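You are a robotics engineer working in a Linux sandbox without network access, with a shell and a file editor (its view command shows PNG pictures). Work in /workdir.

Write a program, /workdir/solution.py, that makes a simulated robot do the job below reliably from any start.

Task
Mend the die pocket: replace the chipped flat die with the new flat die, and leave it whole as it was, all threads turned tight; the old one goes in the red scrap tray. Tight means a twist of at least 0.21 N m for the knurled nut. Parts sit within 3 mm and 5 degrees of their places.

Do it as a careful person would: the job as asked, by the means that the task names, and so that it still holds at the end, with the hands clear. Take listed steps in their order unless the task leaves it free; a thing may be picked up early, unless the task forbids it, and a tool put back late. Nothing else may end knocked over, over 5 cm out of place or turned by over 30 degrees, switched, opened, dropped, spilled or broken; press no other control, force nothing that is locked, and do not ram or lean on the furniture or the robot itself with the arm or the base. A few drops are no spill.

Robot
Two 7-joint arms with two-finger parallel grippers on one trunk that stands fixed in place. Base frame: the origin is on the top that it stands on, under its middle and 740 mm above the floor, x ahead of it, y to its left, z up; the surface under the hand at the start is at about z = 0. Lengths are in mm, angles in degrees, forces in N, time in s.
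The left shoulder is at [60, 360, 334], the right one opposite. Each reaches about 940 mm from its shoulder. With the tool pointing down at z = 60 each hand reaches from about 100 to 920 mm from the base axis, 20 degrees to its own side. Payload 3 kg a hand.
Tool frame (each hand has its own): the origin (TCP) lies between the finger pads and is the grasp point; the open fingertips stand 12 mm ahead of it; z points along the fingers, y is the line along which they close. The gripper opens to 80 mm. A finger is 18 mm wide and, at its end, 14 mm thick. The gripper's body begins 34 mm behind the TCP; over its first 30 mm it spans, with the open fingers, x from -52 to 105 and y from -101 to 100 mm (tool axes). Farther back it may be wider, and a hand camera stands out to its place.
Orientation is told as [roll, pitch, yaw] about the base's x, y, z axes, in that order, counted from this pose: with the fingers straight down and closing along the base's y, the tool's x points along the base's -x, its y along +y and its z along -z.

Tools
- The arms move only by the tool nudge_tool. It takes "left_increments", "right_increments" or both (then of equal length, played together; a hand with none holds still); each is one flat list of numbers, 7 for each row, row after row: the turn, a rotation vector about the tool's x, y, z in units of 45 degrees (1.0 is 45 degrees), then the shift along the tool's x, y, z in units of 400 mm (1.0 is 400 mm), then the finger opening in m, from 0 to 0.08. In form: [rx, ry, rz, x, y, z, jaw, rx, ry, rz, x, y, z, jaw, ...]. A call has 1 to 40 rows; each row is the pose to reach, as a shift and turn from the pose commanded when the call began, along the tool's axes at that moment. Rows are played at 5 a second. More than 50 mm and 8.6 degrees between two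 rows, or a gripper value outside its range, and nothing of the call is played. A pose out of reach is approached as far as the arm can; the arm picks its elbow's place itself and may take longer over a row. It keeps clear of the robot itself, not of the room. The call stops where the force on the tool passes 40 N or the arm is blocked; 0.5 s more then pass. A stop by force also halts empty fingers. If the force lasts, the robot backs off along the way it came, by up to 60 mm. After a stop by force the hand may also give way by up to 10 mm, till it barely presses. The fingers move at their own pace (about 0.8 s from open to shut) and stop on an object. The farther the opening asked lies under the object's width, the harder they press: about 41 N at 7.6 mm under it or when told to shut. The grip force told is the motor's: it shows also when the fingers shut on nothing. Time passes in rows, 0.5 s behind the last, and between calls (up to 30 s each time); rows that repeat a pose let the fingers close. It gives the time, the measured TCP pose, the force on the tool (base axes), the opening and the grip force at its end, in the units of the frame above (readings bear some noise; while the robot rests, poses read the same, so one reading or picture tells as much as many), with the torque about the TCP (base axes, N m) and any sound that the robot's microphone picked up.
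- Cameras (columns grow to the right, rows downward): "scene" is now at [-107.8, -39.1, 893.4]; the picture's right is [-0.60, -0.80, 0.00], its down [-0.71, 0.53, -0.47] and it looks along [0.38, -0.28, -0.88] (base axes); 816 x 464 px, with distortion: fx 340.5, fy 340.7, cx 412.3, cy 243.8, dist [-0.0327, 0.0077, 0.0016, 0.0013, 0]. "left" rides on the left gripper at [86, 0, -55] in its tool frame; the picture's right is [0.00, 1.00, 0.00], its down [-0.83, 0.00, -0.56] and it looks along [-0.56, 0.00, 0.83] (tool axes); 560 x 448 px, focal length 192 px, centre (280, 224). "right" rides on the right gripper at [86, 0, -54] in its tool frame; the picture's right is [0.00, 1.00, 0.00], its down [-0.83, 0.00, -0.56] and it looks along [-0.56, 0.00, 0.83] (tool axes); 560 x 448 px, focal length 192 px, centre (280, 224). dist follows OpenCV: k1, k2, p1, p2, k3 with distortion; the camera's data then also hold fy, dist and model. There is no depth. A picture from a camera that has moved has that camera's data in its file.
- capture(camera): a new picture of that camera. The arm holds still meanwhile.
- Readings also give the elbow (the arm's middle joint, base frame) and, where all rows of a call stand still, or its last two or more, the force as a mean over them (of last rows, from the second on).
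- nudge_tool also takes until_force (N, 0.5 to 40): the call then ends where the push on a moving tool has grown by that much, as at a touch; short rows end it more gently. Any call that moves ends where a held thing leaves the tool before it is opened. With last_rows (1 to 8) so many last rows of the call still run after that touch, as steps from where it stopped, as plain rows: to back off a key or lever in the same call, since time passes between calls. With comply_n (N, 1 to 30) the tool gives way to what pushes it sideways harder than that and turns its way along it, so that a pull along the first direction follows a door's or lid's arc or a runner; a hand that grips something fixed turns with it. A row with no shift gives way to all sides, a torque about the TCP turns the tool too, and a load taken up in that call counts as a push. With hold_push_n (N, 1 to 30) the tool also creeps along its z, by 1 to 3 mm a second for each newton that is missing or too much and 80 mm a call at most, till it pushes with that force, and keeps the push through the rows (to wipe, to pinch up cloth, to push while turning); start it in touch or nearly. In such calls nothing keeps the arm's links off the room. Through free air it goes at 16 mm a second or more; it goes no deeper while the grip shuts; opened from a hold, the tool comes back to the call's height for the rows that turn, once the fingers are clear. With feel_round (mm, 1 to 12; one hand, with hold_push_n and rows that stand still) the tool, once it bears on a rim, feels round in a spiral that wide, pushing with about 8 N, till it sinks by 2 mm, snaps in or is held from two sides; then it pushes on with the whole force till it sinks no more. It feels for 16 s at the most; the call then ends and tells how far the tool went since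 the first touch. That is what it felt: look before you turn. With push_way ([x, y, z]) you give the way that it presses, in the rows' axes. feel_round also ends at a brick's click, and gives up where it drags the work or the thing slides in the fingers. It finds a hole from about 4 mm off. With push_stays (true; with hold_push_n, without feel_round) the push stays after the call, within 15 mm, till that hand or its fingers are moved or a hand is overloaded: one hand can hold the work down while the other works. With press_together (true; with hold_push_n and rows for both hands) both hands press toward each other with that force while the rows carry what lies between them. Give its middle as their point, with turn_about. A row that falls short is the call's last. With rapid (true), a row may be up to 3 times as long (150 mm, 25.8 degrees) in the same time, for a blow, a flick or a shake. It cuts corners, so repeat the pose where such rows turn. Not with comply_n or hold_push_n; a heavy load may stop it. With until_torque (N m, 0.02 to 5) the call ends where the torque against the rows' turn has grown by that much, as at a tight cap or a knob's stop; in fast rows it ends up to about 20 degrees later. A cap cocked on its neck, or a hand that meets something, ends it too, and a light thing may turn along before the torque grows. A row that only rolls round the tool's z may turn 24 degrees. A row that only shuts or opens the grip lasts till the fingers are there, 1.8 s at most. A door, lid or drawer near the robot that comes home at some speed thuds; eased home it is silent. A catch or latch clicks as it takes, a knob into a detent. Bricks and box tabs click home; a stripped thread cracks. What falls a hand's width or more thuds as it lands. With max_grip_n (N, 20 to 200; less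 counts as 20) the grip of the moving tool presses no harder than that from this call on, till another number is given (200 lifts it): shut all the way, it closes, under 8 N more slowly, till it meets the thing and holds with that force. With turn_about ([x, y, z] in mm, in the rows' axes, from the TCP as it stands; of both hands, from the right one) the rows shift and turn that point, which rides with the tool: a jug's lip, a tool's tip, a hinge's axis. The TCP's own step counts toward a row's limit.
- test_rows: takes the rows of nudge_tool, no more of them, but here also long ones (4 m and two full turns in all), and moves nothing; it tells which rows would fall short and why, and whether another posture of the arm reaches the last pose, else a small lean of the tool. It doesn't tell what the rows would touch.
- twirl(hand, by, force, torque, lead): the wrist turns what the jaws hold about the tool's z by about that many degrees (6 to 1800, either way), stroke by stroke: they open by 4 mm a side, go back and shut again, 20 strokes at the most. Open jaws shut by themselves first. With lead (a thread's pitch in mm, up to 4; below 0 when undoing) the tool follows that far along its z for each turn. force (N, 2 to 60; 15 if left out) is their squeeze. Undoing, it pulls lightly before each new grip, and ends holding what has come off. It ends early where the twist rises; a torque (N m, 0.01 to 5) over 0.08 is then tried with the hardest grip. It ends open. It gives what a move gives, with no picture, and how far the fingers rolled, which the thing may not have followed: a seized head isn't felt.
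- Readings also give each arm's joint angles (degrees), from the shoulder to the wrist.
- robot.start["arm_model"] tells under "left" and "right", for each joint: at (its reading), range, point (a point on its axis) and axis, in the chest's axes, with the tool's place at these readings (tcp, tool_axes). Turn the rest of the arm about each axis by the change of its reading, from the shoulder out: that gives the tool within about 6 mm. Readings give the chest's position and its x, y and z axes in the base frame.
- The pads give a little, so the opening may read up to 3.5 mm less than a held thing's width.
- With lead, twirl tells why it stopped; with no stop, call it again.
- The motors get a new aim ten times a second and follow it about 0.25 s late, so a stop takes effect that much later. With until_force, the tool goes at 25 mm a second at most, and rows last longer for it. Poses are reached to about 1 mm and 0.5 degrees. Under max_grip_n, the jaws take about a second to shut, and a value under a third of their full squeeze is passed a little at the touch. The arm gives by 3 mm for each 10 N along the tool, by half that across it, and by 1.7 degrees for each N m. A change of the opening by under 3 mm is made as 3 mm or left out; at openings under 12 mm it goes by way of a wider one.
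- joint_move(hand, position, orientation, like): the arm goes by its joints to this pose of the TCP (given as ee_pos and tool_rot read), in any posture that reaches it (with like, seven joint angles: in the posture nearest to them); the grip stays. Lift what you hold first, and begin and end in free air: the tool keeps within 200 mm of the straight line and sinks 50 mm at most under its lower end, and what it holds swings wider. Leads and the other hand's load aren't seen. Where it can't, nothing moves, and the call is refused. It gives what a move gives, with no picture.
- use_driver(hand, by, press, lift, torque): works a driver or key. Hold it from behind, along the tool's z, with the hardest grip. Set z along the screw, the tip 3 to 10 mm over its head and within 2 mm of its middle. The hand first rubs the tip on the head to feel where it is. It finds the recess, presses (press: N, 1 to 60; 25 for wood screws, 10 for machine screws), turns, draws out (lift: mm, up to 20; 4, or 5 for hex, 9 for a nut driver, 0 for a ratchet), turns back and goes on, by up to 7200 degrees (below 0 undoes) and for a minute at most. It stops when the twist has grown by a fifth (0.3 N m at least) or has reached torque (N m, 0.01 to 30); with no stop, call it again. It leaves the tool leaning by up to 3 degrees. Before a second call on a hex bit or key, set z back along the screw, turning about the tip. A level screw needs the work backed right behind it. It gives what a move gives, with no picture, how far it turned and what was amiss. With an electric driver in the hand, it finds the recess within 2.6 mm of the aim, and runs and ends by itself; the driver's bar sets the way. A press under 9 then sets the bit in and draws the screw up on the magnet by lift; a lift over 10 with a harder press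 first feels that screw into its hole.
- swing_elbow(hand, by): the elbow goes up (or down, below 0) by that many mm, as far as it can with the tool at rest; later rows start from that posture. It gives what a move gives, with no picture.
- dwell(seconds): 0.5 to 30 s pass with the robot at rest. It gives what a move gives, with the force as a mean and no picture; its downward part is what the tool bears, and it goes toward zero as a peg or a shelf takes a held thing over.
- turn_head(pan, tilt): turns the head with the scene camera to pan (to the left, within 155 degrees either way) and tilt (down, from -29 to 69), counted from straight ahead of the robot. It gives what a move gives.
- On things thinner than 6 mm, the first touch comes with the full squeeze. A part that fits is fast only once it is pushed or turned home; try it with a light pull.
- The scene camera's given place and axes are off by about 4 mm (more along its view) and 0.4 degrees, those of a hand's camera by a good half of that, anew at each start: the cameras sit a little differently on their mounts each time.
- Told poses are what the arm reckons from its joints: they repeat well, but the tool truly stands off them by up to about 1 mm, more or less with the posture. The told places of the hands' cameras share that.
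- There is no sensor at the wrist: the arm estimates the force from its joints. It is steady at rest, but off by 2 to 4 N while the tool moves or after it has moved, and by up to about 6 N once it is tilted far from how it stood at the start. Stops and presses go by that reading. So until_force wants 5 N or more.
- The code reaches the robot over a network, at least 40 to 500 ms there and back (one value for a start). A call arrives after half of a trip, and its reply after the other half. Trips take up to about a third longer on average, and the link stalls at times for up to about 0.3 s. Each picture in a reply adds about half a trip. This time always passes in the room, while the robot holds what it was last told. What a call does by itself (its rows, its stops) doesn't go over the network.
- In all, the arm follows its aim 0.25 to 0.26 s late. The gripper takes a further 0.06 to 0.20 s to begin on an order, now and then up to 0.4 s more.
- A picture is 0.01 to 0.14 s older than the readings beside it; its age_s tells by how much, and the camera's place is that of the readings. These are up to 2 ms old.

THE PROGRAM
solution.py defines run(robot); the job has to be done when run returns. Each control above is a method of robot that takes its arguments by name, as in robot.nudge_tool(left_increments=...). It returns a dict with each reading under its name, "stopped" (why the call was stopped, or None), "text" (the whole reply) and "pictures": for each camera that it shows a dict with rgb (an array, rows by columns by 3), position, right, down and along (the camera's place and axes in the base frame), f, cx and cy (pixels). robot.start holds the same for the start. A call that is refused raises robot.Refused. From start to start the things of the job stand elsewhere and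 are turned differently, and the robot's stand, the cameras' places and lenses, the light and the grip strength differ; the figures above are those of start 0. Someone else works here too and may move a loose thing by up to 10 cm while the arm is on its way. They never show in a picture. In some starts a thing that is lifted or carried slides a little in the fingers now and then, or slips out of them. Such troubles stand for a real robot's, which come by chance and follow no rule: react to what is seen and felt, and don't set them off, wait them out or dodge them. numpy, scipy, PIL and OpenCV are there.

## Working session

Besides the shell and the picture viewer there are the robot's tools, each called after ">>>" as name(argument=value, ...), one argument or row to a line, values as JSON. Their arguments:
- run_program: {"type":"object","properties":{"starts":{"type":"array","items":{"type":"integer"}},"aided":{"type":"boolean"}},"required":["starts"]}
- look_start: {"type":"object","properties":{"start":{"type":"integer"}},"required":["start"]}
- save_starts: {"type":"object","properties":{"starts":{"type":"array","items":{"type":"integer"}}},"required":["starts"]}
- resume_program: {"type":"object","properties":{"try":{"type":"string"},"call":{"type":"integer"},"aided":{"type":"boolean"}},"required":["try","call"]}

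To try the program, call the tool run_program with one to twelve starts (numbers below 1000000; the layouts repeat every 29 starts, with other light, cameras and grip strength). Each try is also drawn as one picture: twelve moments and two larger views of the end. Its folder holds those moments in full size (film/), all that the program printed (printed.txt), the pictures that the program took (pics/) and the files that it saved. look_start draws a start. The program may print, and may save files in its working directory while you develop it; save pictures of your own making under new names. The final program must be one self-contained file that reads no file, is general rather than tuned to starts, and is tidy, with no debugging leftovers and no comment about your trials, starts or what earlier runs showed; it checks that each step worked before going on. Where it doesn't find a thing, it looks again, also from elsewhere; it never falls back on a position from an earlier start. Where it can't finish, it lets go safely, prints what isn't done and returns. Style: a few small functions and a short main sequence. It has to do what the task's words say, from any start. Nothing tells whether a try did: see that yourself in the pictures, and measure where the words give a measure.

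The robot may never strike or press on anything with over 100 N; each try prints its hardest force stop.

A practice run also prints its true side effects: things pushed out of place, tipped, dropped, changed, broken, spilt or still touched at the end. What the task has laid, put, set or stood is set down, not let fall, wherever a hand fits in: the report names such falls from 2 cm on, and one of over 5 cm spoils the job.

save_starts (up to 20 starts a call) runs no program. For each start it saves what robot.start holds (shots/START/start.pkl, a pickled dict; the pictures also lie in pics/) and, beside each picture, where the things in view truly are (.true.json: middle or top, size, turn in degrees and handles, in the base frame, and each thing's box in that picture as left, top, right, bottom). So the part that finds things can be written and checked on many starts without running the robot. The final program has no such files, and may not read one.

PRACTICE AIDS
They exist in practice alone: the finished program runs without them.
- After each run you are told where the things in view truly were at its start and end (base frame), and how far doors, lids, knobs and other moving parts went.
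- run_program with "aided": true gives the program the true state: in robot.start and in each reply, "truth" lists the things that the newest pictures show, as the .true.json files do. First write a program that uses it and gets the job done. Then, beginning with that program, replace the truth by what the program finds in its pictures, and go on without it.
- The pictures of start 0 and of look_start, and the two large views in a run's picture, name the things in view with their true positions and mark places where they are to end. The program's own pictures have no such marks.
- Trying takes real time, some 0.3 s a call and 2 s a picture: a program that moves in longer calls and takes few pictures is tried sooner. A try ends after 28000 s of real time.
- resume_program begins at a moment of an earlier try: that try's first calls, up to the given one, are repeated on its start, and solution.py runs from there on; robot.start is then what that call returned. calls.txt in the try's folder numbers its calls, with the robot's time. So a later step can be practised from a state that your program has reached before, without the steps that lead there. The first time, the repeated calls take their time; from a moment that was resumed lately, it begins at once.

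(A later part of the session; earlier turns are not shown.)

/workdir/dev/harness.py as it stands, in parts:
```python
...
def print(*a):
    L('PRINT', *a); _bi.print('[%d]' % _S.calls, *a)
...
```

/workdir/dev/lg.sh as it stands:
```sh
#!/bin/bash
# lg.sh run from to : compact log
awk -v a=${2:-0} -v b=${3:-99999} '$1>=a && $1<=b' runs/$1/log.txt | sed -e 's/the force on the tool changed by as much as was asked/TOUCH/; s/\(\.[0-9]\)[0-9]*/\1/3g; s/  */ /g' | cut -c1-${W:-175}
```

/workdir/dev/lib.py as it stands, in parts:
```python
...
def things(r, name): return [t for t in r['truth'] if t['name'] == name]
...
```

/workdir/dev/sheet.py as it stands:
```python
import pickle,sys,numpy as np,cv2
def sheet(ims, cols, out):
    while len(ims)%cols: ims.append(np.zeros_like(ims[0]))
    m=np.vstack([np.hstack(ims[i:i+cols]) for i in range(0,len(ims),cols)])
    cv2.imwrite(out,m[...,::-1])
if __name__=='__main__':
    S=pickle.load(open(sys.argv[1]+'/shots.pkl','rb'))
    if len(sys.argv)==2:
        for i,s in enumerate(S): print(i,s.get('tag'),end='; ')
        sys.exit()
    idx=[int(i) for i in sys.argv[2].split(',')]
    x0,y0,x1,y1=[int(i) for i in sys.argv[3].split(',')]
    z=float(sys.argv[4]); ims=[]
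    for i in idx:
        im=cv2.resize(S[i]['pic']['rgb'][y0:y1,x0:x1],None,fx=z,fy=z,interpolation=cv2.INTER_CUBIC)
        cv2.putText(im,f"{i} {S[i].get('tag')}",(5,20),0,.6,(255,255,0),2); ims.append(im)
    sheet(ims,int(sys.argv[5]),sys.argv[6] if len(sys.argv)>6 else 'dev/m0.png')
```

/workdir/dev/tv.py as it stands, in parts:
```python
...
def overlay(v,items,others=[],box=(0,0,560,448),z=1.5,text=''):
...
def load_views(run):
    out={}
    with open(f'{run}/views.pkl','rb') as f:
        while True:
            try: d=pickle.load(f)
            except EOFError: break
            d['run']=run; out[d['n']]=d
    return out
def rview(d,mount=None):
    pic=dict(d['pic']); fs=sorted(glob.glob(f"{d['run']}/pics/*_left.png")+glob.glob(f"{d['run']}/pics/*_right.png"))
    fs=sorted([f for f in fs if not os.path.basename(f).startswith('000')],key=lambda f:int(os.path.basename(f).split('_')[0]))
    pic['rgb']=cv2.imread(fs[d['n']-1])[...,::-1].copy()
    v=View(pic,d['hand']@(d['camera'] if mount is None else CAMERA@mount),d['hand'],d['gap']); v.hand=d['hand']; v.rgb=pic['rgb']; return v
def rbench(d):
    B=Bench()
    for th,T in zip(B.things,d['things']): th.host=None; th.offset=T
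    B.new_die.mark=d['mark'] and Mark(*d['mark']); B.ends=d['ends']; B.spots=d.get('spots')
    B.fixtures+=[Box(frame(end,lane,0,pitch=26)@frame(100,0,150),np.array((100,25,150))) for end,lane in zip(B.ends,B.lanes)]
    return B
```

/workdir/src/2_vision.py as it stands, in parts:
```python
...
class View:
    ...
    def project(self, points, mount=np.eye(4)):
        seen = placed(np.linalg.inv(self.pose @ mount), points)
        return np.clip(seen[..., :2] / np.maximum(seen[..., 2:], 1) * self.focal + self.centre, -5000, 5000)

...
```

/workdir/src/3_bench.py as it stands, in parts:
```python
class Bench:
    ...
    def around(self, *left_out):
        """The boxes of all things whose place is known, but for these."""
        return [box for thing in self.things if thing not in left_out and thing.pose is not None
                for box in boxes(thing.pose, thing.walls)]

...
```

```bash
cd /workdir; dev/lg.sh 022_start2 300 372 | grep -v "move l" | head -80; echo ======; dev/lg.sh 022_start21 255 330 
```

```text
 300 450 move r 11 [159.9, 120.0, 125.4] [-0.2, 0.3, 31.0] F [-1.2, 0.6, -1.5] Mz -0.0 gap 42.0 0.0 
 301 453 move r 2 {'until_force': 10} [159.2, 119.4, 55.8] [0.2, 0.0, 31.0] F [-1.4, -0.6, -0.4] Mz 0.0 gap 42.0 0.0 
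 302 453 fit clamp views [50] q 0.54 (159.5 120.0 6.0 | 29.4 0.0 -0.0) moved [0.1 0.6 0. ] ERR [1.5 0. 0. ] yaw -0.6 tilt 0 
 302 453 FIND clamp [159.2 119.4]
 305 455 move r 2 [159.0, 119.3, 124.8] [0.3, 0.0, 31.1] F [-0.9, -0.8, -0.7] Mz 0.1 gap 42.0 0.0 
 306 457 move r 7 [158.7, 119.3, 125.7] [0.1, -0.4, -11.9] F [-1.0, 0.7, -0.8] Mz -0.0 gap 42.0 0.1 
 310 460 move r 13 [159.6, 120.0, 124.9] [0.1, 0.1, 78.4] F [-0.6, -1.1, -0.5] Mz 0.0 gap 42.0 0.0 
 314 464 move r 13 [159.8, 119.5, 125.0] [0.1, 0.0, 168.3] F [-1.1, 0.5, -0.7] Mz -0.0 gap 42.0 0.1 
 318 468 move r 13 [158.8, 118.9, 124.8] [-0.1, 0.2, -101.5] F [-0.4, -0.5, -0.4] Mz 0.0 gap 42.0 0.0 
 319 468 fit clamp views [51, 52, 53, 54] q 0.84 (158.9 120.0 6.0 | 30.1 0.0 0.0) moved [-0.3 -1.3 0. ] ERR [ 0.9 -0. -0. ] yaw 0.1 tilt 0 
 319 468 CHOOSE_GRIP clamp die pocket
 321 468 APPROACH clamp (158.9 120.0 13.7 | 30.1 0.0 0.0) 41.6
 323 475 move r 25 [159.0, 119.7, 124.7] [0.0, 0.0, 85.0] F [-1.4, 0.0, -1.3] Mz -0.1 gap 42.0 0.1 
 324 477 move r 8 [158.8, 119.7, 124.8] [-0.1, 0.0, 30.3] F [-0.5, 0.1, -0.7] Mz -0.0 gap 42.0 0.0 
 325 481 move r 2 {'until_force': 10} [157.5, 120.2, 56.2] [-0.1, 0.0, 30.4] F [-1.4, -0.1, 0.4] Mz -0.1 gap 42.0 0.1 
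 326 481 fit clamp views [55] q 0.68 (159.3 120.5 6.0 | 31.3 0.0 0.0) moved [0.4 0.5 0. ] ERR [ 1.3 0.5 -0. ] yaw 1.3 tilt 0 
 327 482 move r 1 [160.1, 121.0, 55.5] [-0.1, 0.0, 31.0] F [-1.3, -0.5, -0.5] Mz -0.0 gap 42.0 0.1 
 328 485 move r 2 {'until_force': 10} [158.9, 120.6, 13.9] [-0.2, 0.0, 31.3] F [-0.4, -0.9, 0.2] Mz -0.0 gap 42.0 0.2 
 329 485 fit clamp views [56] q 0.54 (159.5 121.2 6.0 | 29.8 0.0 -0.0) moved [0.2 0.7 0. ] ERR [ 1.5 1.2 -0. ] yaw -0.2 tilt 0 
 329 485 PRINT Trying again: the clamp is not between the fingers.
 329 485 BACK_OFF clamp
 330 486 move r 2 [158.9, 120.6, 14.1] [0.1, 0.4, 31.3] F [-0.9, -0.9, -0.5] Mz -0.0 gap 50.0 0.0 
 331 487 move r 2 [158.6, 120.2, 55.9] [0.1, 0.4, 31.3] F [-0.8, -0.9, -1.2] Mz -0.1 gap 50.0 0.1 
 332 487 fit clamp views [57] q 0.62 (159.5 120.2 6.0 | 31.3 0.0 0.0) moved [ 0.2 -0.3 0. ] ERR [ 1.5 0.2 -0. ] yaw 1.3 tilt 0 
 332 487 CHOOSE_GRIP clamp die pocket
 334 487 APPROACH clamp (159.5 120.2 13.7 | 31.3 0.0 0.0) 41.6
 336 489 move r 2 [158.1, 120.8, 125.0] [0.2, 0.4, 31.3] F [-1.8, -0.9, -1.0] Mz -0.0 gap 42.0 0.1 
 337 492 move r 2 {'until_force': 10} [159.9, 119.1, 55.1] [0.2, -0.2, 31.3] F [0.2, 0.1, -1.5] Mz 0.1 gap 42.0 0.1 
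 338 492 fit clamp views [58] q 0.60 (159.4 119.8 6.0 | 30.3 0.0 0.0) moved [-0.1 -0.4 0. ] ERR [ 1.4 -0.2 -0. ] yaw 0.3 tilt 0 
 339 493 move r 1 [160.2, 119.7, 55.8] [-0.1, 0.0, 30.4] F [-0.3, -0.6, -1.2] Mz 0.0 gap 42.0 0.1 
 340 495 move r 2 {'until_force': 10} [159.2, 120.0, 14.2] [-0.1, -0.1, 30.4] F [-0.3, -0.4, -0.2] Mz -0.0 gap 42.0 0.0 
 341 495 fit clamp views [59] q 0.52 (160.0 120.4 6.0 | 31.9 0.0 0.0) moved [0.6 0.6 0. ] ERR [2. 0.4 0. ] yaw 1.9 tilt 0 
 341 495 PRINT Trying again: the clamp is not between the fingers.
 341 495 BACK_OFF clamp
 342 497 move r 2 [159.1, 119.9, 14.2] [-0.1, -0.1, 30.4] F [-0.3, -0.4, -0.2] Mz -0.0 gap 50.0 0.1 
 343 498 move r 2 [158.6, 120.4, 56.0] [-0.1, 0.0, 30.4] F [-0.3, -1.5, -0.9] Mz 0.0 gap 50.0 0.1 
 344 498 fit clamp views [60] q 0.59 (159.6 120.2 6.0 | 29.9 0.0 -0.0) moved [0.2 0.4 0. ] ERR [1.6 0.2 0. ] yaw -0.1 tilt 0 
 344 498 CHOOSE_GRIP clamp die pocket
 346 498 APPROACH clamp (159.6 120.2 13.7 | 29.9 0.0 -0.0) 41.6
 348 499 move r 2 [158.8, 120.6, 125.1] [0.0, 0.0, 30.4] F [-0.9, -0.3, -0.3] Mz -0.1 gap 42.0 0.1 
 349 502 move r 2 {'until_force': 10} [159.8, 119.4, 55.8] [-0.1, 0.0, 30.0] F [-0.7, -0.7, -0.1] Mz -0.0 gap 42.0 0.0 
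 350 502 fit clamp views [61] q 0.60 (159.2 120.7 6.0 | 31.0 0.0 0.0) moved [-0.4 0.6 0. ] ERR [1.2 0.7 0. ] yaw 1.0 tilt 0 
 351 504 move r 1 [159.8, 121.2, 55.8] [-0.1, 0.0, 31.0] F [-0.4, -1.1, -1.1] Mz 0.0 gap 42.0 0.0 
 352 506 move r 2 {'until_force': 10} [159.2, 120.5, 13.5] [-0.1, -0.1, 31.0] F [-0.4, -1.6, -0.5] Mz -0.0 gap 42.0 0.0 
 353 506 fit clamp views [62] q 0.55 (159.6 121.4 6.0 | 29.7 0.0 0.0) moved [0.4 0.7 0. ] ERR [ 1.6 1.4 -0. ] yaw -0.3 tilt 0 
 353 506 PRINT Trying again: the clamp is not between the fingers.
 353 506 BACK_OFF clamp
 354 507 move r 2 [159.2, 120.4, 13.6] [-0.1, 0.0, 31.0] F [-0.4, -1.5, -0.5] Mz -0.0 gap 50.0 0.2 
 355 508 move r 2 [158.4, 120.9, 54.9] [0.0, -0.1, 31.0] F [0.7, -1.0, -1.4] Mz -0.1 gap 50.0 0.1 
 356 508 fit clamp views [63] q 0.60 (158.9 120.4 6.0 | 31.3 0.0 0.0) moved [-0.3 -0.3 0. ] ERR [ 0.9 0.4 -0. ] yaw 1.3 tilt 0 
 356 508 CHOOSE_GRIP clamp die pocket
 358 508 APPROACH clamp (158.9 120.4 13.7 | 31.3 0.0 0.0) 41.6
 360 510 move r 2 [158.7, 120.7, 125.9] [0.1, -0.1, 30.9] F [-0.7, -0.7, -1.4] Mz -0.0 gap 42.0 0.1 
 361 513 move r 2 {'until_force': 10} [158.7, 120.2, 55.3] [0.0, 0.0, 31.4] F [-0.6, -0.8, -0.9] Mz 0.0 gap 42.0 0.0 
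 362 513 fit clamp views [64] q 0.68 (159.5 120.2 6.0 | 31.1 0.0 0.0) moved [ 0.5 -0.2 0. ] ERR [ 1.5 0.2 -0. ] yaw 1.1 tilt 0 
 363 514 move r 1 [159.8, 120.1, 55.3] [0.0, 0.0, 30.9] F [-0.5, -0.7, -1.0] Mz -0.0 gap 42.0 0.0 
 364 516 move r 2 {'until_force': 10} [160.0, 120.3, 13.6] [-0.1, 0.0, 31.4] F [-1.1, -1.1, 0.1] Mz -0.1 gap 42.0 0.1 
 365 516 fit clamp views [65] q 0.47 (160.2 120.4 6.0 | 32.1 0.0 0.0) moved [0.8 0.2 0. ] ERR [ 2.2 0.4 -0. ] yaw 2.1 tilt 0 
 365 516 PRINT Trying again: the clamp is not between the fingers.
 365 516 BACK_OFF clamp
 366 518 move r 2 [160.0, 120.2, 13.7] [-0.1, 0.0, 31.4] F [-1.0, -1.2, 0.1] Mz -0.1 gap 50.0 0.0 
 367 519 move r 2 [159.5, 120.1, 56.0] [-0.1, 0.0, 31.4] F [-1.4, -0.3, -0.6] Mz 0.0 gap 50.0 0.1 
 368 519 fit clamp views [66] q 0.55 (159.4 120.0 6.0 | 30.0 0.0 0.0) moved [-0.1 -0.2 0. ] ERR [ 1.4 0. -0. ] yaw -0.0 tilt 0 
 368 519 FIND clamp [159.5 120.1]
 371 521 move r 2 [159.7, 119.8, 124.9] [0.0, 0.0, 31.4] F [-1.4, -0.7, -2.3] Mz 0.1 gap 50.0 0.0 
 372 523 move r 7 [159.8, 120.3, 125.4] [0.1, -0.1, -11.9] F [-1.2, -1.0, -0.2] Mz -0.1 gap 50.0 0.0 
======
 255 397 move l 2 {'until_force': 10} [336.2, -126.0, 29.5] [-0.2, 0.0, 154.6] F [0.3, -0.2, 2.0] Mz -0.0 gap 35.9 0.1 
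 256 397 fit new die views [41] q 0.90 (335.3 -126.4 17.0 | -25.2 0.0 -0.0) moved [-0.5 0.2 0. ] ERR [-0.7 0.6 -0. ] yaw -0.2 tilt 0 
 256 397 LIFT new die 20.00000000000001
 257 399 move l 2 [336.1, -126.1, 29.7] [-0.2, 0.0, 154.6] F [-0.2, -0.9, 1.9] Mz 0.0 gap 19.9 36.2 
 258 401 move l 2 {'until_force': 13} [335.8, -126.0, 72.1] [-0.2, -0.1, 154.6] F [-0.7, -1.6, -4.7] Mz -0.0 gap 19.9 36.1 
 259 401 fit new die views [42] q 0.86 (335.7 -126.1 59.4 | -25.4 1.1 -0.0) moved [ 0.5 -0.4 -0.2] ERR [-0.3 -0.1 0.4] yaw -0.4 tilt 0 hold (0.0 0.1 -12.7 | 180.0 1.0 -0.2)
 259 401 PUT new die die pocket
 262 403 move l 2 [335.5, -126.2, 124.6] [-0.2, -0.1, 154.6] F [0.2, -1.6, -4.1] Mz 0.0 gap 19.9 35.9 
 263 405 move l 8 [131.1, 60.7, 124.8] [-0.3, 0.1, 119.8] F [0.6, -0.7, -3.7] Mz -0.1 gap 19.9 35.9 
 264 408 move l 2 {'until_force': 10} [129.9, 60.1, 73.4] [0.3, -0.2, 119.8] F [-1.3, -0.8, -2.2] Mz 0.0 gap 19.9 36.2 
 265 408 fit new die views [43] q 0.72 (129.3 61.3 59.8 | -60.5 1.9 -0.6) moved [-0.5 1.2 -0.9] ERR [-0.7 1.3 -1.2] yaw -0.5 tilt 0 hold (1.3 -0.1 -13.6 | 179.7 1.7 -0.3)
 266 409 move l 1 [129.3, 59.0, 73.1] [-0.2, 0.9, 120.7] F [-1.5, -0.8, -3.3] Mz 0.0 gap 19.9 36.7 
 267 413 move l 8 {'until_force': 6} [132.0, 58.7, 31.2] [0.0, 0.8, 120.2] F [-0.2, -0.1, -5.5] Mz 0.2 gap 19.9 35.8 stopped in row 8 (left hand): TOUCH; the commanded pose no
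 268 414 move l 2 [131.9, 59.0, 30.1] [0.0, 0.8, 120.2] F [-0.1, 0.3, -0.6] Mz 0.0 gap 29.9 0.1 
 269 415 move l 2 [131.3, 58.6, 72.2] [0.2, 0.8, 120.2] F [-0.3, -2.1, 0.2] Mz 0.0 gap 29.9 0.0 
 270 415 fit new die views [44] q 0.74 (132.2 58.2 17.0 | -60.0 0.0 -0.0) moved [ 2.2 -1.8 0. ] ERR [0.2 0.2 0. ] yaw 0.0 tilt 0 
 270 415 CHOOSE_GRIP new die die pocket
 272 415 APPROACH new die (132.2 58.2 30.0 | -60.0 0.0 0.0) 36.0
 274 417 move l 2 [130.6, 58.7, 124.6] [0.1, 0.9, 120.2] F [-1.0, -1.5, 0.0] Mz 0.0 gap 35.9 0.1 
 275 423 move l 26 [132.6, 57.6, 125.5] [0.2, 0.1, -59.8] F [-0.7, -1.6, 0.4] Mz 0.1 gap 35.9 0.0 
 276 426 move l 2 {'until_force': 10} [132.7, 58.2, 71.9] [0.3, 0.1, -60.1] F [-0.5, -0.4, 0.4] Mz 0.0 gap 35.9 0.0 
 277 426 fit new die views [45] q 0.77 (132.0 58.5 17.0 | -59.8 0.0 0.0) moved [-0.2 0.3 0. ] ERR [-0. 0.5 0. ] yaw 0.2 tilt 0 
 278 427 move l 1 [131.8, 59.7, 71.8] [-0.5, -0.1, -60.1] F [-0.5, -0.5, 0.3] Mz 0.0 gap 35.9 0.1 
 279 429 move l 2 {'until_force': 10} [132.1, 58.2, 51.5] [-0.5, -0.1, -60.1] F [-0.4, -0.1, 1.6] Mz 0.1 gap 35.9 0.0 left hand out of reach, approached as far as the arm can:
 279 429 PRINT Trying again: the hand does not get there.
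 279 429 BACK_OFF new die
 280 430 move l 2 [132.1, 58.1, 51.5] [-0.2, 0.4, -60.1] F [-0.4, -0.1, 1.6] Mz 0.0 gap 43.9 0.2 
 281 432 move l 2 [131.4, 59.2, 93.2] [0.0, 0.0, -59.7] F [-1.6, 0.2, -0.4] Mz 0.0 gap 43.9 0.0 
 282 432 fit new die views [46] q 0.72 (131.9 58.1 17.0 | -60.2 0.0 -0.0) moved [-0. -0.4 0. ] ERR [-0.1 0.1 0. ] yaw -0.2 tilt 0 
 282 432 CHOOSE_GRIP new die die pocket
 284 432 APPROACH new die (131.9 58.1 30.0 | -60.2 0.0 0.0) 36.0
 286 434 move l 1 [131.6, 58.8, 125.2] [-0.1, 0.1, -59.7] F [-0.4, -1.0, -0.6] Mz -0.0 gap 35.9 0.1 
 287 437 move l 2 {'until_force': 10} [131.6, 57.9, 71.9] [-0.1, 0.1, -60.2] F [-0.2, -0.1, 2.1] Mz 0.0 gap 35.9 0.1 
 288 437 fit new die views [47] q 0.77 (131.9 58.2 17.0 | -59.8 0.0 0.0) moved [-0. 0. 0.] ERR [-0.1 0.2 0. ] yaw 0.2 tilt 0 
 289 438 move l 1 [131.4, 57.9, 71.9] [-0.1, 0.1, -60.2] F [0.0, -0.1, 2.2] Mz 0.1 gap 35.9 0.2 
 290 440 move l 2 {'until_force': 10} [132.1, 58.3, 51.3] [0.1, -0.1, -59.9] F [0.9, -1.1, 1.4] Mz 0.1 gap 35.9 0.0 left hand out of reach, approached as far as the arm can: r
 290 440 PRINT Trying again: the hand does not get there.
 290 440 BACK_OFF new die
 291 441 move l 2 [132.1, 58.4, 51.2] [0.1, -0.1, -59.9] F [0.8, -0.9, 1.5] Mz 0.1 gap 43.9 0.1 
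 292 443 move l 2 [132.1, 58.9, 92.8] [0.2, -0.1, -59.8] F [-0.3, -1.9, 0.3] Mz 0.0 gap 43.9 0.1 
 293 443 fit new die views [48] q 0.82 (132.0 58.3 17.0 | -59.7 0.0 -0.0) moved [0.1 0.2 0. ] ERR [-0. 0.3 0. ] yaw 0.3 tilt 0 
 293 443 CHOOSE_GRIP new die die pocket
 295 443 APPROACH new die (132.0 58.3 30.0 | -59.7 0.0 0.0) 36.0
 297 445 move l 1 [132.4, 58.5, 125.1] [0.1, -0.1, -59.9] F [0.4, -2.1, 0.5] Mz 0.1 gap 35.9 0.0 
 298 448 move l 2 {'until_force': 10} [131.8, 58.7, 72.3] [-0.2, 0.0, -59.7] F [-1.3, -0.7, 2.1] Mz -0.0 gap 35.9 0.2 
 299 448 fit new die views [49] q 0.73 (132.0 58.4 17.0 | -60.1 0.0 0.0) moved [0. 0. 0.] ERR [-0. 0.4 0. ] yaw -0.1 tilt 0 
 300 449 move l 1 [131.7, 58.5, 72.1] [0.0, 0.0, -60.2] F [-1.6, -0.4, 1.7] Mz -0.0 gap 35.9 0.1 
 301 451 move l 2 {'until_force': 10} [132.4, 57.5, 49.5] [0.4, -0.3, -60.1] F [-0.3, -1.5, 1.9] Mz 0.0 gap 35.9 0.0 left hand out of reach, approached as far as the arm can: 
 301 451 PRINT Trying again: the hand does not get there.
 301 451 BACK_OFF new die
 302 452 move l 2 [132.5, 57.6, 49.6] [0.0, 0.0, -60.1] F [-0.2, -1.5, 1.6] Mz 0.0 gap 43.9 0.1 
 303 454 move l 2 [132.0, 58.0, 91.5] [0.1, -0.1, -60.1] F [1.0, -2.0, 0.3] Mz 0.0 gap 43.9 0.1 
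 304 454 fit new die views [50] q 0.74 (131.6 58.3 17.0 | -59.9 0.0 -0.0) moved [-0.4 -0. 0. ] ERR [-0.4 0.3 0. ] yaw 0.1 tilt 0 
 304 454 CHOOSE_GRIP new die die pocket
 306 454 APPROACH new die (131.6 58.3 30.0 | 120.1 0.0 -0.0) 36.0
 308 457 move l 1 [132.3, 58.0, 124.8] [0.1, -0.1, -60.0] F [-0.5, -0.7, 0.0] Mz -0.0 gap 35.9 0.1 
 309 462 move l 26 [131.7, 58.2, 125.1] [0.1, -0.1, 119.9] F [-0.8, -0.1, 0.1] Mz 0.0 gap 35.9 0.1 
 310 465 move l 2 {'until_force': 10} [131.8, 58.4, 71.7] [-0.2, 0.0, 120.2] F [-1.2, -0.2, 0.1] Mz -0.0 gap 35.9 0.0 
 311 465 fit new die views [51] q 0.72 (132.1 58.0 17.0 | -59.8 0.0 0.0) moved [ 0.5 -0.4 0. ] ERR [ 0.1 -0. 0. ] yaw 0.2 tilt 0 
 312 466 move l 1 [131.6, 57.8, 72.5] [-0.2, 0.0, 120.1] F [-1.0, -0.3, 0.2] Mz 0.0 gap 35.9 0.0 
 313 469 move l 2 {'until_force': 10} [131.9, 58.0, 29.4] [0.2, 0.1, 120.6] F [-0.4, -1.2, 0.9] Mz 0.1 gap 35.9 0.1 
 314 469 fit new die views [52] q 0.67 (132.5 57.7 17.0 | -60.0 0.0 -0.0) moved [ 0.4 -0.3 0. ] ERR [ 0.5 -0.3 0. ] yaw 0.0 tilt 0 
 314 469 LIFT new die 20.00000000000001
 315 471 move l 2 [131.9, 58.2, 29.5] [0.2, 0.1, 120.6] F [-0.4, -1.6, 1.3] Mz 0.2 gap 19.9 36.1 
 316 474 move l 2 {'until_force': 13} [131.9, 58.1, 72.7] [0.2, 0.1, 120.6] F [-0.1, -1.4, -3.5] Mz 0.0 gap 19.9 36.2 
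 317 474 fit new die views [53] q 0.82 (131.5 59.1 59.7 | -60.0 1.4 -0.1) moved [-0.7 1.5 -0.6] ERR [-0.5 1.1 -0.3] yaw -1.0 tilt 0 hold (1.1 -0.2 -13.0 | 179.4 1.5 0.1)
 317 474 PUT new die die pocket
 320 477 move l 2 [132.9, 58.5, 124.3] [0.2, 0.1, 120.6] F [-1.2, -1.3, -3.4] Mz -0.0 gap 19.9 36.1 
 321 480 move l 2 {'until_force': 10} [130.1, 58.4, 73.2] [0.2, 0.0, 120.1] F [0.4, -1.1, -2.8] Mz -0.0 gap 19.9 36.1 
 322 480 fit new die views [54] q 0.79 (129.7 59.5 60.1 | -60.5 1.6 -0.1) moved [ 0. 0.2 -0.1] ERR [-0.3 0.5 -0.9] yaw -0.5 tilt 0 hold (1.2 -0.2 -13.1 | 179.4 1.6 0.1)
 323 481 move l 1 [131.1, 58.9, 73.6] [-0.1, 0.1, 119.8] F [0.0, -1.0, -3.0] Mz 0.0 gap 19.9 36.5 
 324 485 move l 8 {'until_force': 6} [130.2, 58.5, 29.7] [-0.1, 0.2, 119.8] F [0.8, -0.9, -3.0] Mz 0.0 gap 19.9 36.1 stopped in row 8 (left hand): TOUCH; the commanded pose no
 325 486 move l 2 [130.2, 58.5, 29.7] [-0.1, 0.2, 119.8] F [0.5, -1.0, 1.1] Mz 0.0 gap 29.9 0.0 
 326 488 move l 2 [130.2, 58.4, 71.3] [-0.1, 0.2, 119.8] F [-0.8, -1.3, 0.6] Mz 0.1 gap 29.9 0.1 
 327 488 fit new die views [55] q 0.70 (130.5 58.3 17.0 | -60.5 0.0 0.0) moved [ 0.5 -1.7 0. ] ERR [0.5 0.3 0. ] yaw -0.5 tilt 0 
 327 488 CHOOSE_GRIP new die die pocket
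 329 488 APPROACH new die (130.5 58.3 30.0 | 119.5 0.0 0.0) 36.0
```

```bash
cd /workdir; dev/lg.sh 022_start21 235 256; dev/lg.sh 022_start21 500 520;  grep -n "reach" runs/022_start21/log.txt | head -5; echo =====; dev/lg.sh 022_start28 0 171 | grep -v "move " | cut -c1-150 | head -70
```

```text
 235 373 fit chipped die views [37] q 0.95 (399.6 178.8 62.9 | -90.5 -0.4 0.3) moved [-0.2 -0.6 -0.4] ERR [-0.4 -0.2 -0.1] yaw -0.5 tilt 1 hold (0.7 -0.1 -13.2 | -0.1 -0.6 0.0
 235 373 fit scrap tray views [37] q 0.96 (401.5 179.7 13.0 | 89.7 0.0 -0.0) moved [ 1.4 -0.4 0. ] ERR [ 1.5 -0.3 -0. ] yaw 179.7 tilt 0 
 236 374 move l 1 [402.2, 180.2, 76.3] [-0.1, 0.6, -90.0] F [0.2, -0.6, -3.9] Mz -0.0 gap 19.9 36.0 
 237 377 move l 8 {'until_force': 6} [401.3, 180.9, 34.5] [-0.1, 0.5, -90.0] F [-1.3, -0.1, -2.1] Mz 0.0 gap 19.9 35.9 stopped in row 6 (left hand): TOUCH; the commanded pose 
 238 378 move l 2 [401.5, 180.6, 34.6] [-0.1, 0.5, -90.0] F [-1.6, 0.1, 2.0] Mz 0.1 gap 29.9 0.1 
 239 380 move l 2 [400.4, 180.7, 76.8] [0.0, 0.5, -90.0] F [0.0, -0.4, -0.3] Mz -0.0 gap 29.9 0.2 
 240 380 fit scrap tray views [38] q 0.62 (400.1 178.1 13.0 | 88.4 0.0 0.0) moved [-1.4 -1.6 0. ] ERR [ 0.1 -1.9 -0. ] yaw 178.4 tilt 0 
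 240 380 fit chipped die views [38] q 0.86 (401.1 180.2 21.0 | -89.8 0.0 0.0) moved [1. 2.1 0. ] ERR [0.1 0.2 0. ] yaw 0.2 tilt 0 
 240 380 CHOOSE_GRIP new die die pocket
 242 380 APPROACH new die (335.8 -126.6 30.0 | 154.7 0.0 0.0) 36.0
 244 382 move l 2 [401.2, 180.2, 124.7] [0.0, 0.5, -90.5] F [0.3, -1.7, 0.4] Mz 0.0 gap 35.9 0.1 
 245 386 move l 17 [336.7, -127.5, 124.0] [-0.4, 0.0, 154.6] F [-0.4, -0.9, 0.0] Mz 0.0 gap 35.9 0.0 
 246 388 move l 2 {'until_force': 10} [336.1, -126.8, 72.7] [0.2, 0.2, 154.8] F [-1.4, 0.7, 0.9] Mz 0.0 gap 35.9 0.1 
 247 388 fit new die views [39] q 0.78 (335.5 -126.4 17.0 | -25.4 0.0 0.0) moved [-0.3 0.2 0. ] ERR [-0.5 0.6 -0. ] yaw -0.4 tilt 0 
 247 388 CHOOSE_GRIP new die die pocket
 249 388 APPROACH new die (335.5 -126.4 30.0 | 154.6 0.0 0.0) 36.0
 251 391 move l 2 [336.0, -126.3, 124.4] [0.1, 0.2, 154.9] F [-0.6, 0.6, 1.3] Mz 0.1 gap 35.9 0.1 
 252 393 move l 2 {'until_force': 10} [335.2, -126.8, 72.3] [0.3, -0.3, 154.8] F [0.3, -0.7, 2.2] Mz 0.0 gap 35.9 0.0 
 253 393 fit new die views [40] q 0.91 (335.8 -126.6 17.0 | -25.3 0.0 0.0) moved [ 0.3 -0.2 0. ] ERR [-0.2 0.4 -0. ] yaw -0.3 tilt 0 
 254 395 move l 1 [336.3, -126.7, 72.1] [0.1, 0.1, 154.9] F [-0.4, -1.1, 1.9] Mz 0.0 gap 35.9 0.2 
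 255 397 move l 2 {'until_force': 10} [336.2, -126.0, 29.5] [-0.2, 0.0, 154.6] F [0.3, -0.2, 2.0] Mz -0.0 gap 35.9 0.1 
 256 397 fit new die views [41] q 0.90 (335.3 -126.4 17.0 | -25.2 0.0 -0.0) moved [-0.5 0.2 0. ] ERR [-0.7 0.6 -0. ] yaw -0.2 tilt 0 
 256 397 LIFT new die 20.00000000000001
 500 700 move l 8 {'until_force': 6} [131.1, 57.8, 30.7] [0.0, -0.2, 119.6] F [-0.3, -1.2, -3.6] Mz 0.0 gap 19.9 36.5 stopped in row 8 (left hand): TOUCH; the commanded pose n
 501 702 move l 2 [130.3, 59.2, 31.3] [0.0, -0.2, 119.6] F [-0.5, -1.5, 0.8] Mz 0.0 gap 29.9 0.0 
 502 704 move l 2 [130.7, 59.2, 73.0] [0.2, 0.3, 119.6] F [-1.0, -0.1, 0.6] Mz 0.1 gap 29.9 0.1 
 503 704 fit new die views [95] q 0.73 (131.1 58.6 17.0 | -60.6 0.0 -0.0) moved [ 1.1 -1.4 0. ] ERR [0.1 0.6 0. ] yaw -0.6 tilt 0 
 503 704 CHOOSE_GRIP new die die pocket
 505 704 APPROACH new die (131.1 58.6 30.0 | 119.4 0.0 -0.0) 36.0
 507 706 move l 2 [130.5, 58.6, 124.9] [0.1, -0.1, 119.7] F [-0.2, -1.8, 0.4] Mz 0.1 gap 35.9 0.0 
 508 709 move l 2 {'until_force': 10} [131.3, 58.7, 72.4] [-0.1, 0.2, 119.5] F [-0.1, -0.6, 1.6] Mz 0.1 gap 35.9 0.1 
 509 709 fit new die views [96] q 0.70 (130.9 58.8 17.0 | -60.4 0.0 0.0) moved [-0.2 0.2 0. ] ERR [-0.1 0.8 0. ] yaw -0.4 tilt 0 
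 510 710 move l 1 [131.4, 58.7, 72.4] [0.0, 0.2, 119.6] F [-0.2, -0.5, 1.5] Mz 0.1 gap 35.9 0.0 
 511 712 move l 2 {'until_force': 10} [130.3, 58.4, 29.8] [0.2, -0.1, 119.5] F [-0.6, -0.8, 0.3] Mz 0.0 gap 35.9 0.0 
 512 712 fit new die views [97] q 0.70 (131.7 58.2 17.0 | -61.0 0.0 -0.0) moved [ 0.8 -0.6 0. ] ERR [0.7 0.2 0. ] yaw -1.0 tilt 0 
 512 712 LIFT new die 20.00000000000001
 513 714 move l 2 [130.3, 59.1, 30.1] [0.1, -0.1, 119.6] F [-0.6, -0.9, -0.4] Mz 0.0 gap 19.9 35.8 
 514 715 move l 2 {'until_force': 13} [130.3, 59.4, 30.0] [0.2, 0.0, 119.5] F [-1.0, 4.0, 9.8] Mz 0.0 gap 19.9 36.0 stopped in row 1 (left hand): TOUCH; the commanded pose now
 515 716 move l 2 [130.3, 59.3, 29.9] [0.2, 0.0, 119.6] F [-0.7, -0.8, 0.3] Mz 0.0 gap 29.9 0.1 
 515 716 PRINT Trying again: the new die does not come free.
 515 716 BACK_OFF new die
 516 718 move l 2 [130.3, 59.2, 29.9] [0.0, -0.5, 119.6] F [-0.5, -0.7, 0.0] Mz 0.1 gap 38.0 0.1 
 517 719 move l 2 [130.6, 59.1, 72.3] [0.3, -0.1, 119.6] F [0.0, -1.0, -0.7] Mz 0.0 gap 38.0 0.0 
 518 719 fit new die views [98] q 0.70 (130.6 58.8 17.0 | -60.3 0.0 -0.0) moved [-1.1 0.6 0. ] ERR [-0.4 -0.2 0. ] yaw -0.3 tilt 0 
 518 719 CHOOSE_GRIP new die die pocket
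 520 719 APPROACH new die (130.6 58.8 30.0 | 119.7 0.0 0.0) 36.0
246: 279   429    move l 2 {'until_force': 10} [132.1, 58.2, 51.5] [-0.5, -0.1, -60.1] F [-0.4, -0.1, 1.6] Mz 0.14 gap 35.9 0.0  left hand out of reach, approached as far as the arm can: row 2 (row 2: the arm would meet the robot's body; short by 21.0 mm and 0.0 degrees)
258: 290   440    move l 2 {'until_force': 10} [132.1, 58.3, 51.3] [0.1, -0.1, -59.9] F [0.9, -1.1, 1.4] Mz 0.11 gap 35.9 0.0  left hand out of reach, approached as far as the arm can: row 2 (row 2: the arm would meet the robot's body; short by 21.0 mm and 0.0 degrees)
270: 301   451    move l 2 {'until_force': 10} [132.4, 57.5, 49.5] [0.4, -0.3, -60.1] F [-0.3, -1.5, 1.9] Mz 0.04 gap 35.9 0.0  left hand out of reach, approached as far as the arm can: row 2 (row 2: the arm would meet the robot's body; short by 20.0 mm and 0.0 degrees)
=====
 0 0 SURVEY
 8 18 FIND die pocket [185.7 -93.1]
 26 52 fit die pocket views [1, 2, 3, 4] q 0.79 (180.4 -90.0 8.0 | -120.7 0.0 -0.0) moved [-0.9 -7.8 0. ] ERR [-0.6 -0. -0. ] yaw 0.3 tilt 0 mount [ 0
 26 52 FIND new die [ 71.6 -242.4]
 35 60 test: left hand would fall short: row 3, 4 (row 3: the arm would meet the other arm; short by 36.0 mm and 33.0 degrees; no clear posture reache
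 36 60 test: left hand would fall short: row 6, 7 (row 6: the arm would meet the other arm; short by 41.0 mm and 4.0 degrees; no clear posture reaches
 37 60 test: left hand would fall short: row 3, 4 (row 3: the arm would meet the other arm; short by 38.0 mm and 35.0 degrees; no clear posture reache
 38 60 test: left hand would fall short: row 6, 7 (row 6: the arm would meet the other arm; short by 44.0 mm and 5.0 degrees; no clear posture reaches
 46 68 fit new die views [5, 6, 7, 8] q 0.08 (-16.9 -494.6 45.0 | -33.9 90.0 -180.0) moved [-3.6 9. 0. ] ERR [ -81.9 -254.6 28. ] yaw -13.9 tilt 0 
 46 68 fit new die views [5, 6, 7, 8] q 0.12 (41.6 294.1 17.0 | -159.6 0.0 0.0) moved [ 3.5 -2.4 0. ] ERR [-23.4 534.1 0. ] yaw -139.6 tilt 0 
 46 68 fit new die views [5, 6, 7, 8] q 0.17 (41.4 -18.5 45.0 | -84.1 90.0 -180.0) moved [ 3.1 -6.6 0. ] ERR [-23.6 221.5 28. ] yaw -64.1 tilt 0 
 46 68 fit new die views [5, 6, 7, 8] q 0.23 (39.3 16.8 93.7 | -138.6 24.9 0.7) moved [12.2 -5.9 4.1] ERR [-25.7 256.8 76.7] yaw -118.6 tilt 0 
 46 68 fit new die views [5, 6, 7, 8] q 0.27 (36.6 -431.6 84.0 | -31.5 -15.6 9.5) moved [-2.8 3.7 10. ] ERR [ -28.4 -191.6 67. ] yaw -11.5 tilt 0 
 46 68 fit new die views [5, 6, 7, 8] q 0.22 (-33.5 -567.2 42.9 | -11.3 7.2 14.2) moved [ 1. 0.5 -2.7] ERR [ -98.5 -327.2 25.9] yaw 8.7 tilt 0 
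 62 91 fit new die views [9, 10, 11, 12] q 0.35 (0.9 -5.5 17.0 | -120.9 0.0 0.0) moved [-9.8 7.6 0. ] ERR [-64.1 234.5 0. ] yaw -100.9 tilt 0 
 62 91 fit new die views [9, 10, 11, 12] q 0.23 (-70.8 29.4 17.0 | 31.0 0.0 0.0) moved [ 3.4 -4.6 0. ] ERR [-135.8 269.4 0. ] yaw 51.0 tilt 0 
 62 91 fit new die views [9, 10, 11, 12] q 0.32 (505.1 259.2 17.0 | 159.4 0.0 0.0) moved [11. 9.4 0. ] ERR [440.1 499.2 0. ] yaw 179.4 tilt 0 
 62 91 fit new die views [9, 10, 11, 12] q 0.36 (21.0 -20.3 37.7 | -151.9 -21.6 9.7) moved [-6.1 5.3 0.4] ERR [-44. 219.7 20.7] yaw -131.9 tilt 0 
 62 91 fit new die views [9, 10, 11, 12] q 0.41 (118.3 -584.4 76.0 | 153.5 -8.7 8.2) moved [-1.5 2.8 0.4] ERR [ 53.3 -344.4 59. ] yaw 173.5 tilt 0 
 62 91 fit new die views [9, 10, 11, 12] q 0.19 (83.0 -93.7 78.9 | 42.2 21.6 -6.6) moved [-1.7 2.4 0.7] ERR [ 18. 146.3 61.9] yaw 62.2 tilt 0 
 71 104 test: left hand would fall short: row 3, 4 (row 3: the arm would meet the other arm; short by 18.0 mm and 18.0 degrees; no clear posture reach
 72 104 test: left hand would fall short: row 6, 7 (row 6: the arm would meet the other arm; short by 20.0 mm and 2.0 degrees; no clear posture reache
 73 104 test: left hand would fall short: row 3, 4 (row 3: the arm would meet the other arm; short by 20.0 mm and 21.0 degrees; no clear posture reach
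 74 104 test: left hand would fall short: row 6, 7 (row 6: the arm would meet the other arm; short by 22.0 mm and 2.0 degrees; no clear posture reache
 82 112 fit new die views [13, 14, 15, 16] q 0.52 (449.4 -197.6 45.0 | 80.5 90.0 180.0) moved [ 9.5 -2.9 0. ] ERR [384.4 42.4 28. ] yaw -79.5 tilt 0 
 82 112 fit new die views [13, 14, 15, 16] q 0.23 (-29.6 -323.5 17.0 | -53.6 0.0 -0.0) moved [4.2 1.6 0. ] ERR [-94.6 -83.5 -0. ] yaw -33.6 tilt 0 
 82 112 fit new die views [13, 14, 15, 16] q 0.16 (1.1 -541.3 45.0 | 133.6 90.0 -180.0) moved [-5.3 -0.9 0. ] ERR [ -63.9 -301.3 28. ] yaw 153.6 tilt 
 82 112 fit new die views [13, 14, 15, 16] q 0.48 (436.1 -195.6 47.4 | -13.3 75.7 -94.7) moved [ 5.7 -2.2 -1.3] ERR [371.1 44.4 30.4] yaw 6.7 tilt 0 
 82 112 fit new die views [13, 14, 15, 16] q 0.31 (97.3 -378.4 71.6 | 46.1 79.1 74.3) moved [ 0.4 -11.8 -10.4] ERR [ 32.3 -138.4 54.6] yaw 66.1 tilt 0
 82 112 fit new die views [13, 14, 15, 16] q 0.17 (-39.7 -334.6 54.5 | 100.7 60.0 -53.6) moved [ 2. 1. -2.9] ERR [-104.7 -94.6 37.5] yaw 120.7 tilt 0 
 98 134 fit new die views [17, 18, 19, 20] q 0.62 (522.0 287.9 17.0 | 166.5 0.0 0.0) moved [ 3.3 -1.1 0. ] ERR [457. 527.9 -0. ] yaw -173.5 tilt 0 
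 98 134 fit new die views [17, 18, 19, 20] q 0.24 (265.8 512.8 17.0 | -170.2 0.0 0.0) moved [ 0.5 -5.9 0. ] ERR [200.8 752.8 -0. ] yaw -150.2 tilt 0 
 98 134 fit new die views [17, 18, 19, 20] q 0.28 (100.2 -328.2 17.0 | 124.2 0.0 0.0) moved [-6.8 2. 0. ] ERR [ 35.2 -88.2 0. ] yaw 144.2 tilt 0 
 98 134 fit new die views [17, 18, 19, 20] q 0.45 (503.8 263.5 28.0 | -28.2 -6.4 -27.2) moved [-2.2 -6.9 1.6] ERR [438.8 503.5 11. ] yaw -8.2 tilt 0 
 98 134 fit new die views [17, 18, 19, 20] q 0.68 (266.1 458.7 31.9 | 13.9 4.7 -17.9) moved [ 1.8 -0.6 -1.5] ERR [201.1 698.7 14.9] yaw 33.9 tilt 0 
 98 134 fit new die views [17, 18, 19, 20] q 0.49 (286.7 326.8 78.1 | 1.8 0.3 -43.3) moved [-6.1 0. 0.6] ERR [221.7 566.8 61.1] yaw 21.8 tilt 0 
 109 157 fit new die views [21, 22] q 0.27 (582.2 -330.1 17.0 | 6.9 0.0 -0.0) moved [-4. 9.5 0. ] ERR [517.2 -90.1 -0. ] yaw 26.9 tilt 0 
 109 157 fit new die views [21, 22] q 0.28 (107.9 346.4 10.0 | 61.9 0.0 90.0) moved [-1. -4.8 0. ] ERR [ 42.9 586.4 -7. ] yaw 81.9 tilt 0 
 109 157 fit new die views [21, 22] q 0.47 (646.6 -503.0 45.0 | -138.4 90.0 -180.0) moved [-1.4 -1.2 0. ] ERR [ 581.6 -263. 28. ] yaw -118.4 tilt 0 
 109 157 fit new die views [21, 22] q 0.45 (448.7 136.8 77.0 | -108.6 -26.8 -33.6) moved [ 2.3 1.7 -4.2] ERR [383.7 376.8 60. ] yaw -88.6 tilt 0 
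 109 157 fit new die views [21, 22] q 0.61 (529.2 -286.7 97.6 | -123.5 59.4 -151.2) moved [-4.5 -2.8 -1.2] ERR [464.2 -46.7 80.6] yaw -103.5 tilt 0 
 109 157 fit new die views [21, 22] q 0.33 (590.4 -396.1 85.8 | 44.7 51.3 15.7) moved [-1.2 1.4 -5.9] ERR [ 525.4 -156.1 68.8] yaw 64.7 tilt 0 
 127 178 fit new die views [23, 24, 25, 26] q 0.20 (34.4 -6.4 45.0 | -69.9 90.0 180.0) moved [-5.5 -5.1 0. ] ERR [-30.6 233.6 28. ] yaw -49.9 tilt 0 
 127 178 fit new die views [23, 24, 25, 26] q 0.33 (523.1 285.8 17.0 | 167.4 0.0 0.0) moved [1.3 0.2 0. ] ERR [458.1 525.8 -0. ] yaw -172.6 tilt 0 
 127 178 fit new die views [23, 24, 25, 26] q 0.20 (-91.8 -92.1 17.0 | -42.4 0.0 -0.0) moved [-15.5 -6.3 0. ] ERR [-156.8 147.9 -0. ] yaw -22.4 tilt 0
 127 178 fit new die views [23, 24, 25, 26] q 0.26 (54.0 46.4 53.2 | 8.4 44.9 74.8) moved [-1.2 -1.2 -6. ] ERR [-11. 286.4 36.2] yaw 28.4 tilt 0 
 127 178 fit new die views [23, 24, 25, 26] q 0.34 (-43.1 187.5 62.9 | -74.3 -5.3 30.3) moved [ 1.6 -3.5 -1.5] ERR [-108.1 427.5 45.9] yaw -54.3 tilt 
 127 178 fit new die views [23, 24, 25, 26] q 0.46 (37.7 223.0 95.8 | 102.1 4.0 13.7) moved [-1.1 5.9 1.7] ERR [-27.3 463. 78.8] yaw 122.1 tilt 0 
 148 213 fit new die views [27, 28, 29, 30] q 0.26 (1.6 -1.0 17.0 | -140.5 0.0 0.0) moved [-1.2 9.6 0. ] ERR [-63.4 239. -0. ] yaw -120.5 tilt 0 
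 148 213 fit new die views [27, 28, 29, 30] q 0.52 (-21.6 -433.0 17.0 | 117.1 0.0 0.0) moved [35.6 16. 0. ] ERR [ -86.6 -193. -0. ] yaw 137.1 tilt 0 
 148 213 fit new die views [27, 28, 29, 30] q 0.25 (504.0 235.8 17.0 | 137.0 0.0 0.0) moved [ 4.4 -0.5 0. ] ERR [439. 475.8 -0. ] yaw 157.0 tilt 0 
 148 213 fit new die views [27, 28, 29, 30] q 0.24 (23.7 -25.6 34.6 | 17.9 29.1 -4.5) moved [ 1.9 5.8 -4.8] ERR [-41.3 214.4 17.6] yaw 37.9 tilt 0 
 148 213 fit new die views [27, 28, 29, 30] q 0.45 (180.8 -563.1 81.6 | 154.2 -8.5 23.3) moved [-2. 0.1 -0.9] ERR [ 115.8 -323.1 64.6] yaw 174.2 tilt 
 148 213 fit new die views [27, 28, 29, 30] q 0.20 (98.1 -100.2 85.7 | -135.5 -24.4 7.6) moved [-5.6 -4. 3.8] ERR [ 33.1 139.8 68.7] yaw -115.5 tilt 0
 165 237 fit new die views [31, 32, 33, 34] q 0.27 (-18.3 -296.2 45.0 | 177.2 90.0 -180.0) moved [ -3.6 -13.5 0. ] ERR [-83.3 -56.2 28. ] yaw -162.8 t
 165 237 fit new die views [31, 32, 33, 34] q 0.18 (457.4 171.3 45.0 | 85.1 90.0 180.0) moved [1.4 2.5 0. ] ERR [392.4 411.3 28. ] yaw 105.1 tilt 0 
 165 237 fit new die views [31, 32, 33, 34] q 0.13 (-78.6 -366.9 17.0 | 130.1 0.0 0.0) moved [ 0.8 -1.1 0. ] ERR [-143.6 -126.9 -0. ] yaw 150.1 tilt 0
 165 237 fit new die views [31, 32, 33, 34] q 0.43 (446.6 147.1 37.2 | 83.8 0.4 1.0) moved [ 8.5 2.4 -1.7] ERR [381.6 387.1 20.2] yaw 103.8 tilt 0 
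 165 237 fit new die views [31, 32, 33, 34] q 0.52 (353.8 -20.1 75.5 | -124.6 -14.9 -24.4) moved [ 0.8 -2.2 -2.3] ERR [288.8 219.9 58.5] yaw -104.6 ti
 165 237 fit new die views [31, 32, 33, 34] q 0.28 (-7.3 -260.8 56.3 | -158.7 61.7 -136.6) moved [-6.3 -1.3 0. ] ERR [-72.3 -20.8 39.3] yaw -138.7 til
 165 237 PRINT Stopped: the new die is nowhere to be seen. Not done: find the pocket, the tray and the new die; undo a nut; lay a nut aside; undo a nu
 165 237 WITHDRAW
 165 237 BACK_OFF
```

```bash
cd /workdir; python - <<'E'
import pickle,json
d=pickle.load(open('shots/0/start.pkl','rb')) if True else 0
print(json.dumps(d['arm_model'],default=str)[:3000])
print([k for k in d])
E
```

```text
{"left": {"at": [23.13, 12.88, 4.25, 104.39, -0.95, 62.76, 27.91], "range": [[-164.0, 164.0], [-99.0, 99.0], [-164.0, 164.0], [6.0, 174.0], [-164.0, 164.0], [-33.0, 179.0], [-209.0, 119.0]], "point": [[60.0, 360.0, 0.0], [60.0, 360.0, 0.0], [124.8, 332.3, 308.1], [196.1, 295.2, 289.7], [532.4, 119.9, 187.4], [532.4, 119.9, 187.4], [610.2, 78.8, 80.4]], "axis": [[0.0, 0.0, -1.0], [0.3929, 0.9196, 0.0], [-0.205, 0.0876, -0.9748], [0.4582, 0.8887, -0.0165], [-0.7868, 0.4142, 0.4576], [0.465, 0.8853, -0.0017], [0.0007, 0.0016, 1.0]], "slides": [false, false, false, false, false, false, false], "tcp": [610.1, 78.7, -19.6], "tool_axes": [[-1.0, -0.0034, 0.0007], [-0.0034, 1.0, -0.0016], [-0.0007, -0.0016, -1.0]]}, "right": {"at": [-13.82, -14.38, 0.79, 142.9, 0.23, 51.45, -13.24], "range": [[-164.0, 164.0], [-99.0, 99.0], [-164.0, 164.0], [6.0, 174.0], [-164.0, 164.0], [-33.0, 179.0], [-209.0, 119.0]], "point": [[60.0, -360.0, 0.0], [60.0, -360.0, 0.0], [-16.2, -341.3, 306.1], [61.7, -359.2, 326.6], [404.3, -439.3, 152.0], [404.3, -439.3, 152.0], [490.0, -459.4, 45.1]], "axis": [[0.0, 0.0,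 1.0], [0.2389, 0.971, 0.0], [-0.2411, 0.0593, 0.9687], [0.2259, 0.9741, -0.0034], [0.7617, -0.1788, -0.6227], [0.2284, 0.9736, -0.0003], [0.0006, -0.0004, -1.0]], "slides": [false, false, false, false, false, false, false], "tcp": [490.1, -459.5, -54.9], "tool_axes": [[-1.0, -0.0007, -0.0006], [-0.0007, 1.0, -0.0004], [0.0006, -0.0004, -1.0]]}}
['stopped', 'text', 'clock', 'left_ee_pos', 'left_tool_rot', 'left_wrist_force', 'left_moment', 'left_finger_gap', 'left_grasp_force', 'left_joint angles', 'left_elbow', 'right_ee_pos', 'right_tool_rot', 'right_wrist_force', 'right_moment', 'right_finger_gap', 'right_grasp_force', 'right_joint angles', 'right_elbow', 'chest position', 'chest axes', 'head pan, tilt', 'pictures', 'arm_model']
```

```bash
cd /workdir; cat > dev/show.py <<'E'
# show.py RUN thing_index views... : overlay the believed pose of a thing
import sys; sys.path.insert(0,'/workdir/dev')
from tv import *
run='/workdir/runs/'+sys.argv[1]; k=int(sys.argv[2]); D=load_views(run); ims=[]
zoom=float(os.environ.get('Z',1))
for n in map(int,sys.argv[3:]):
    d=D[n]; v=rview(d); B=rbench(d); th=B.things[k]
    T=th.pose
    if os.environ.get('NEXT'): T=D[n+1]['things'][k]
    items=[(th,T)] if T is not None else []
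    if zoom>1:
        c=v.project(T[None,:3,3])[0]; w,h=int(280/zoom),int(224/zoom); x0=int(np.clip(c[0]-w,0,560-2*w)); y0=int(np.clip(c[1]-h,0,448-2*h))
        ims.append(overlay(v,items,B.around(th),(x0,y0,x0+2*w,y0+2*h),zoom,str(n)))
    else: ims.append(overlay(v,items,B.around(th),z=1,text=str(n)))
ims=[cv2.resize(i,(560,448)) for i in ims]
while len(ims)%2 and len(ims)>1: ims.append(0*ims[0])
im=np.vstack([np.hstack(ims[i:i+2]) for i in range(0,len(ims),2)])
cv2.imwrite('/workdir/dev/m0.png',im[...,::-1])
E
python dev/show.py 022_start28 2 5 6 7 8; cp dev/m0.png dev/m1.png; Z=2.5 python dev/show.py 022_start2 4 50 56 59 65
```

```text
(no output)
```

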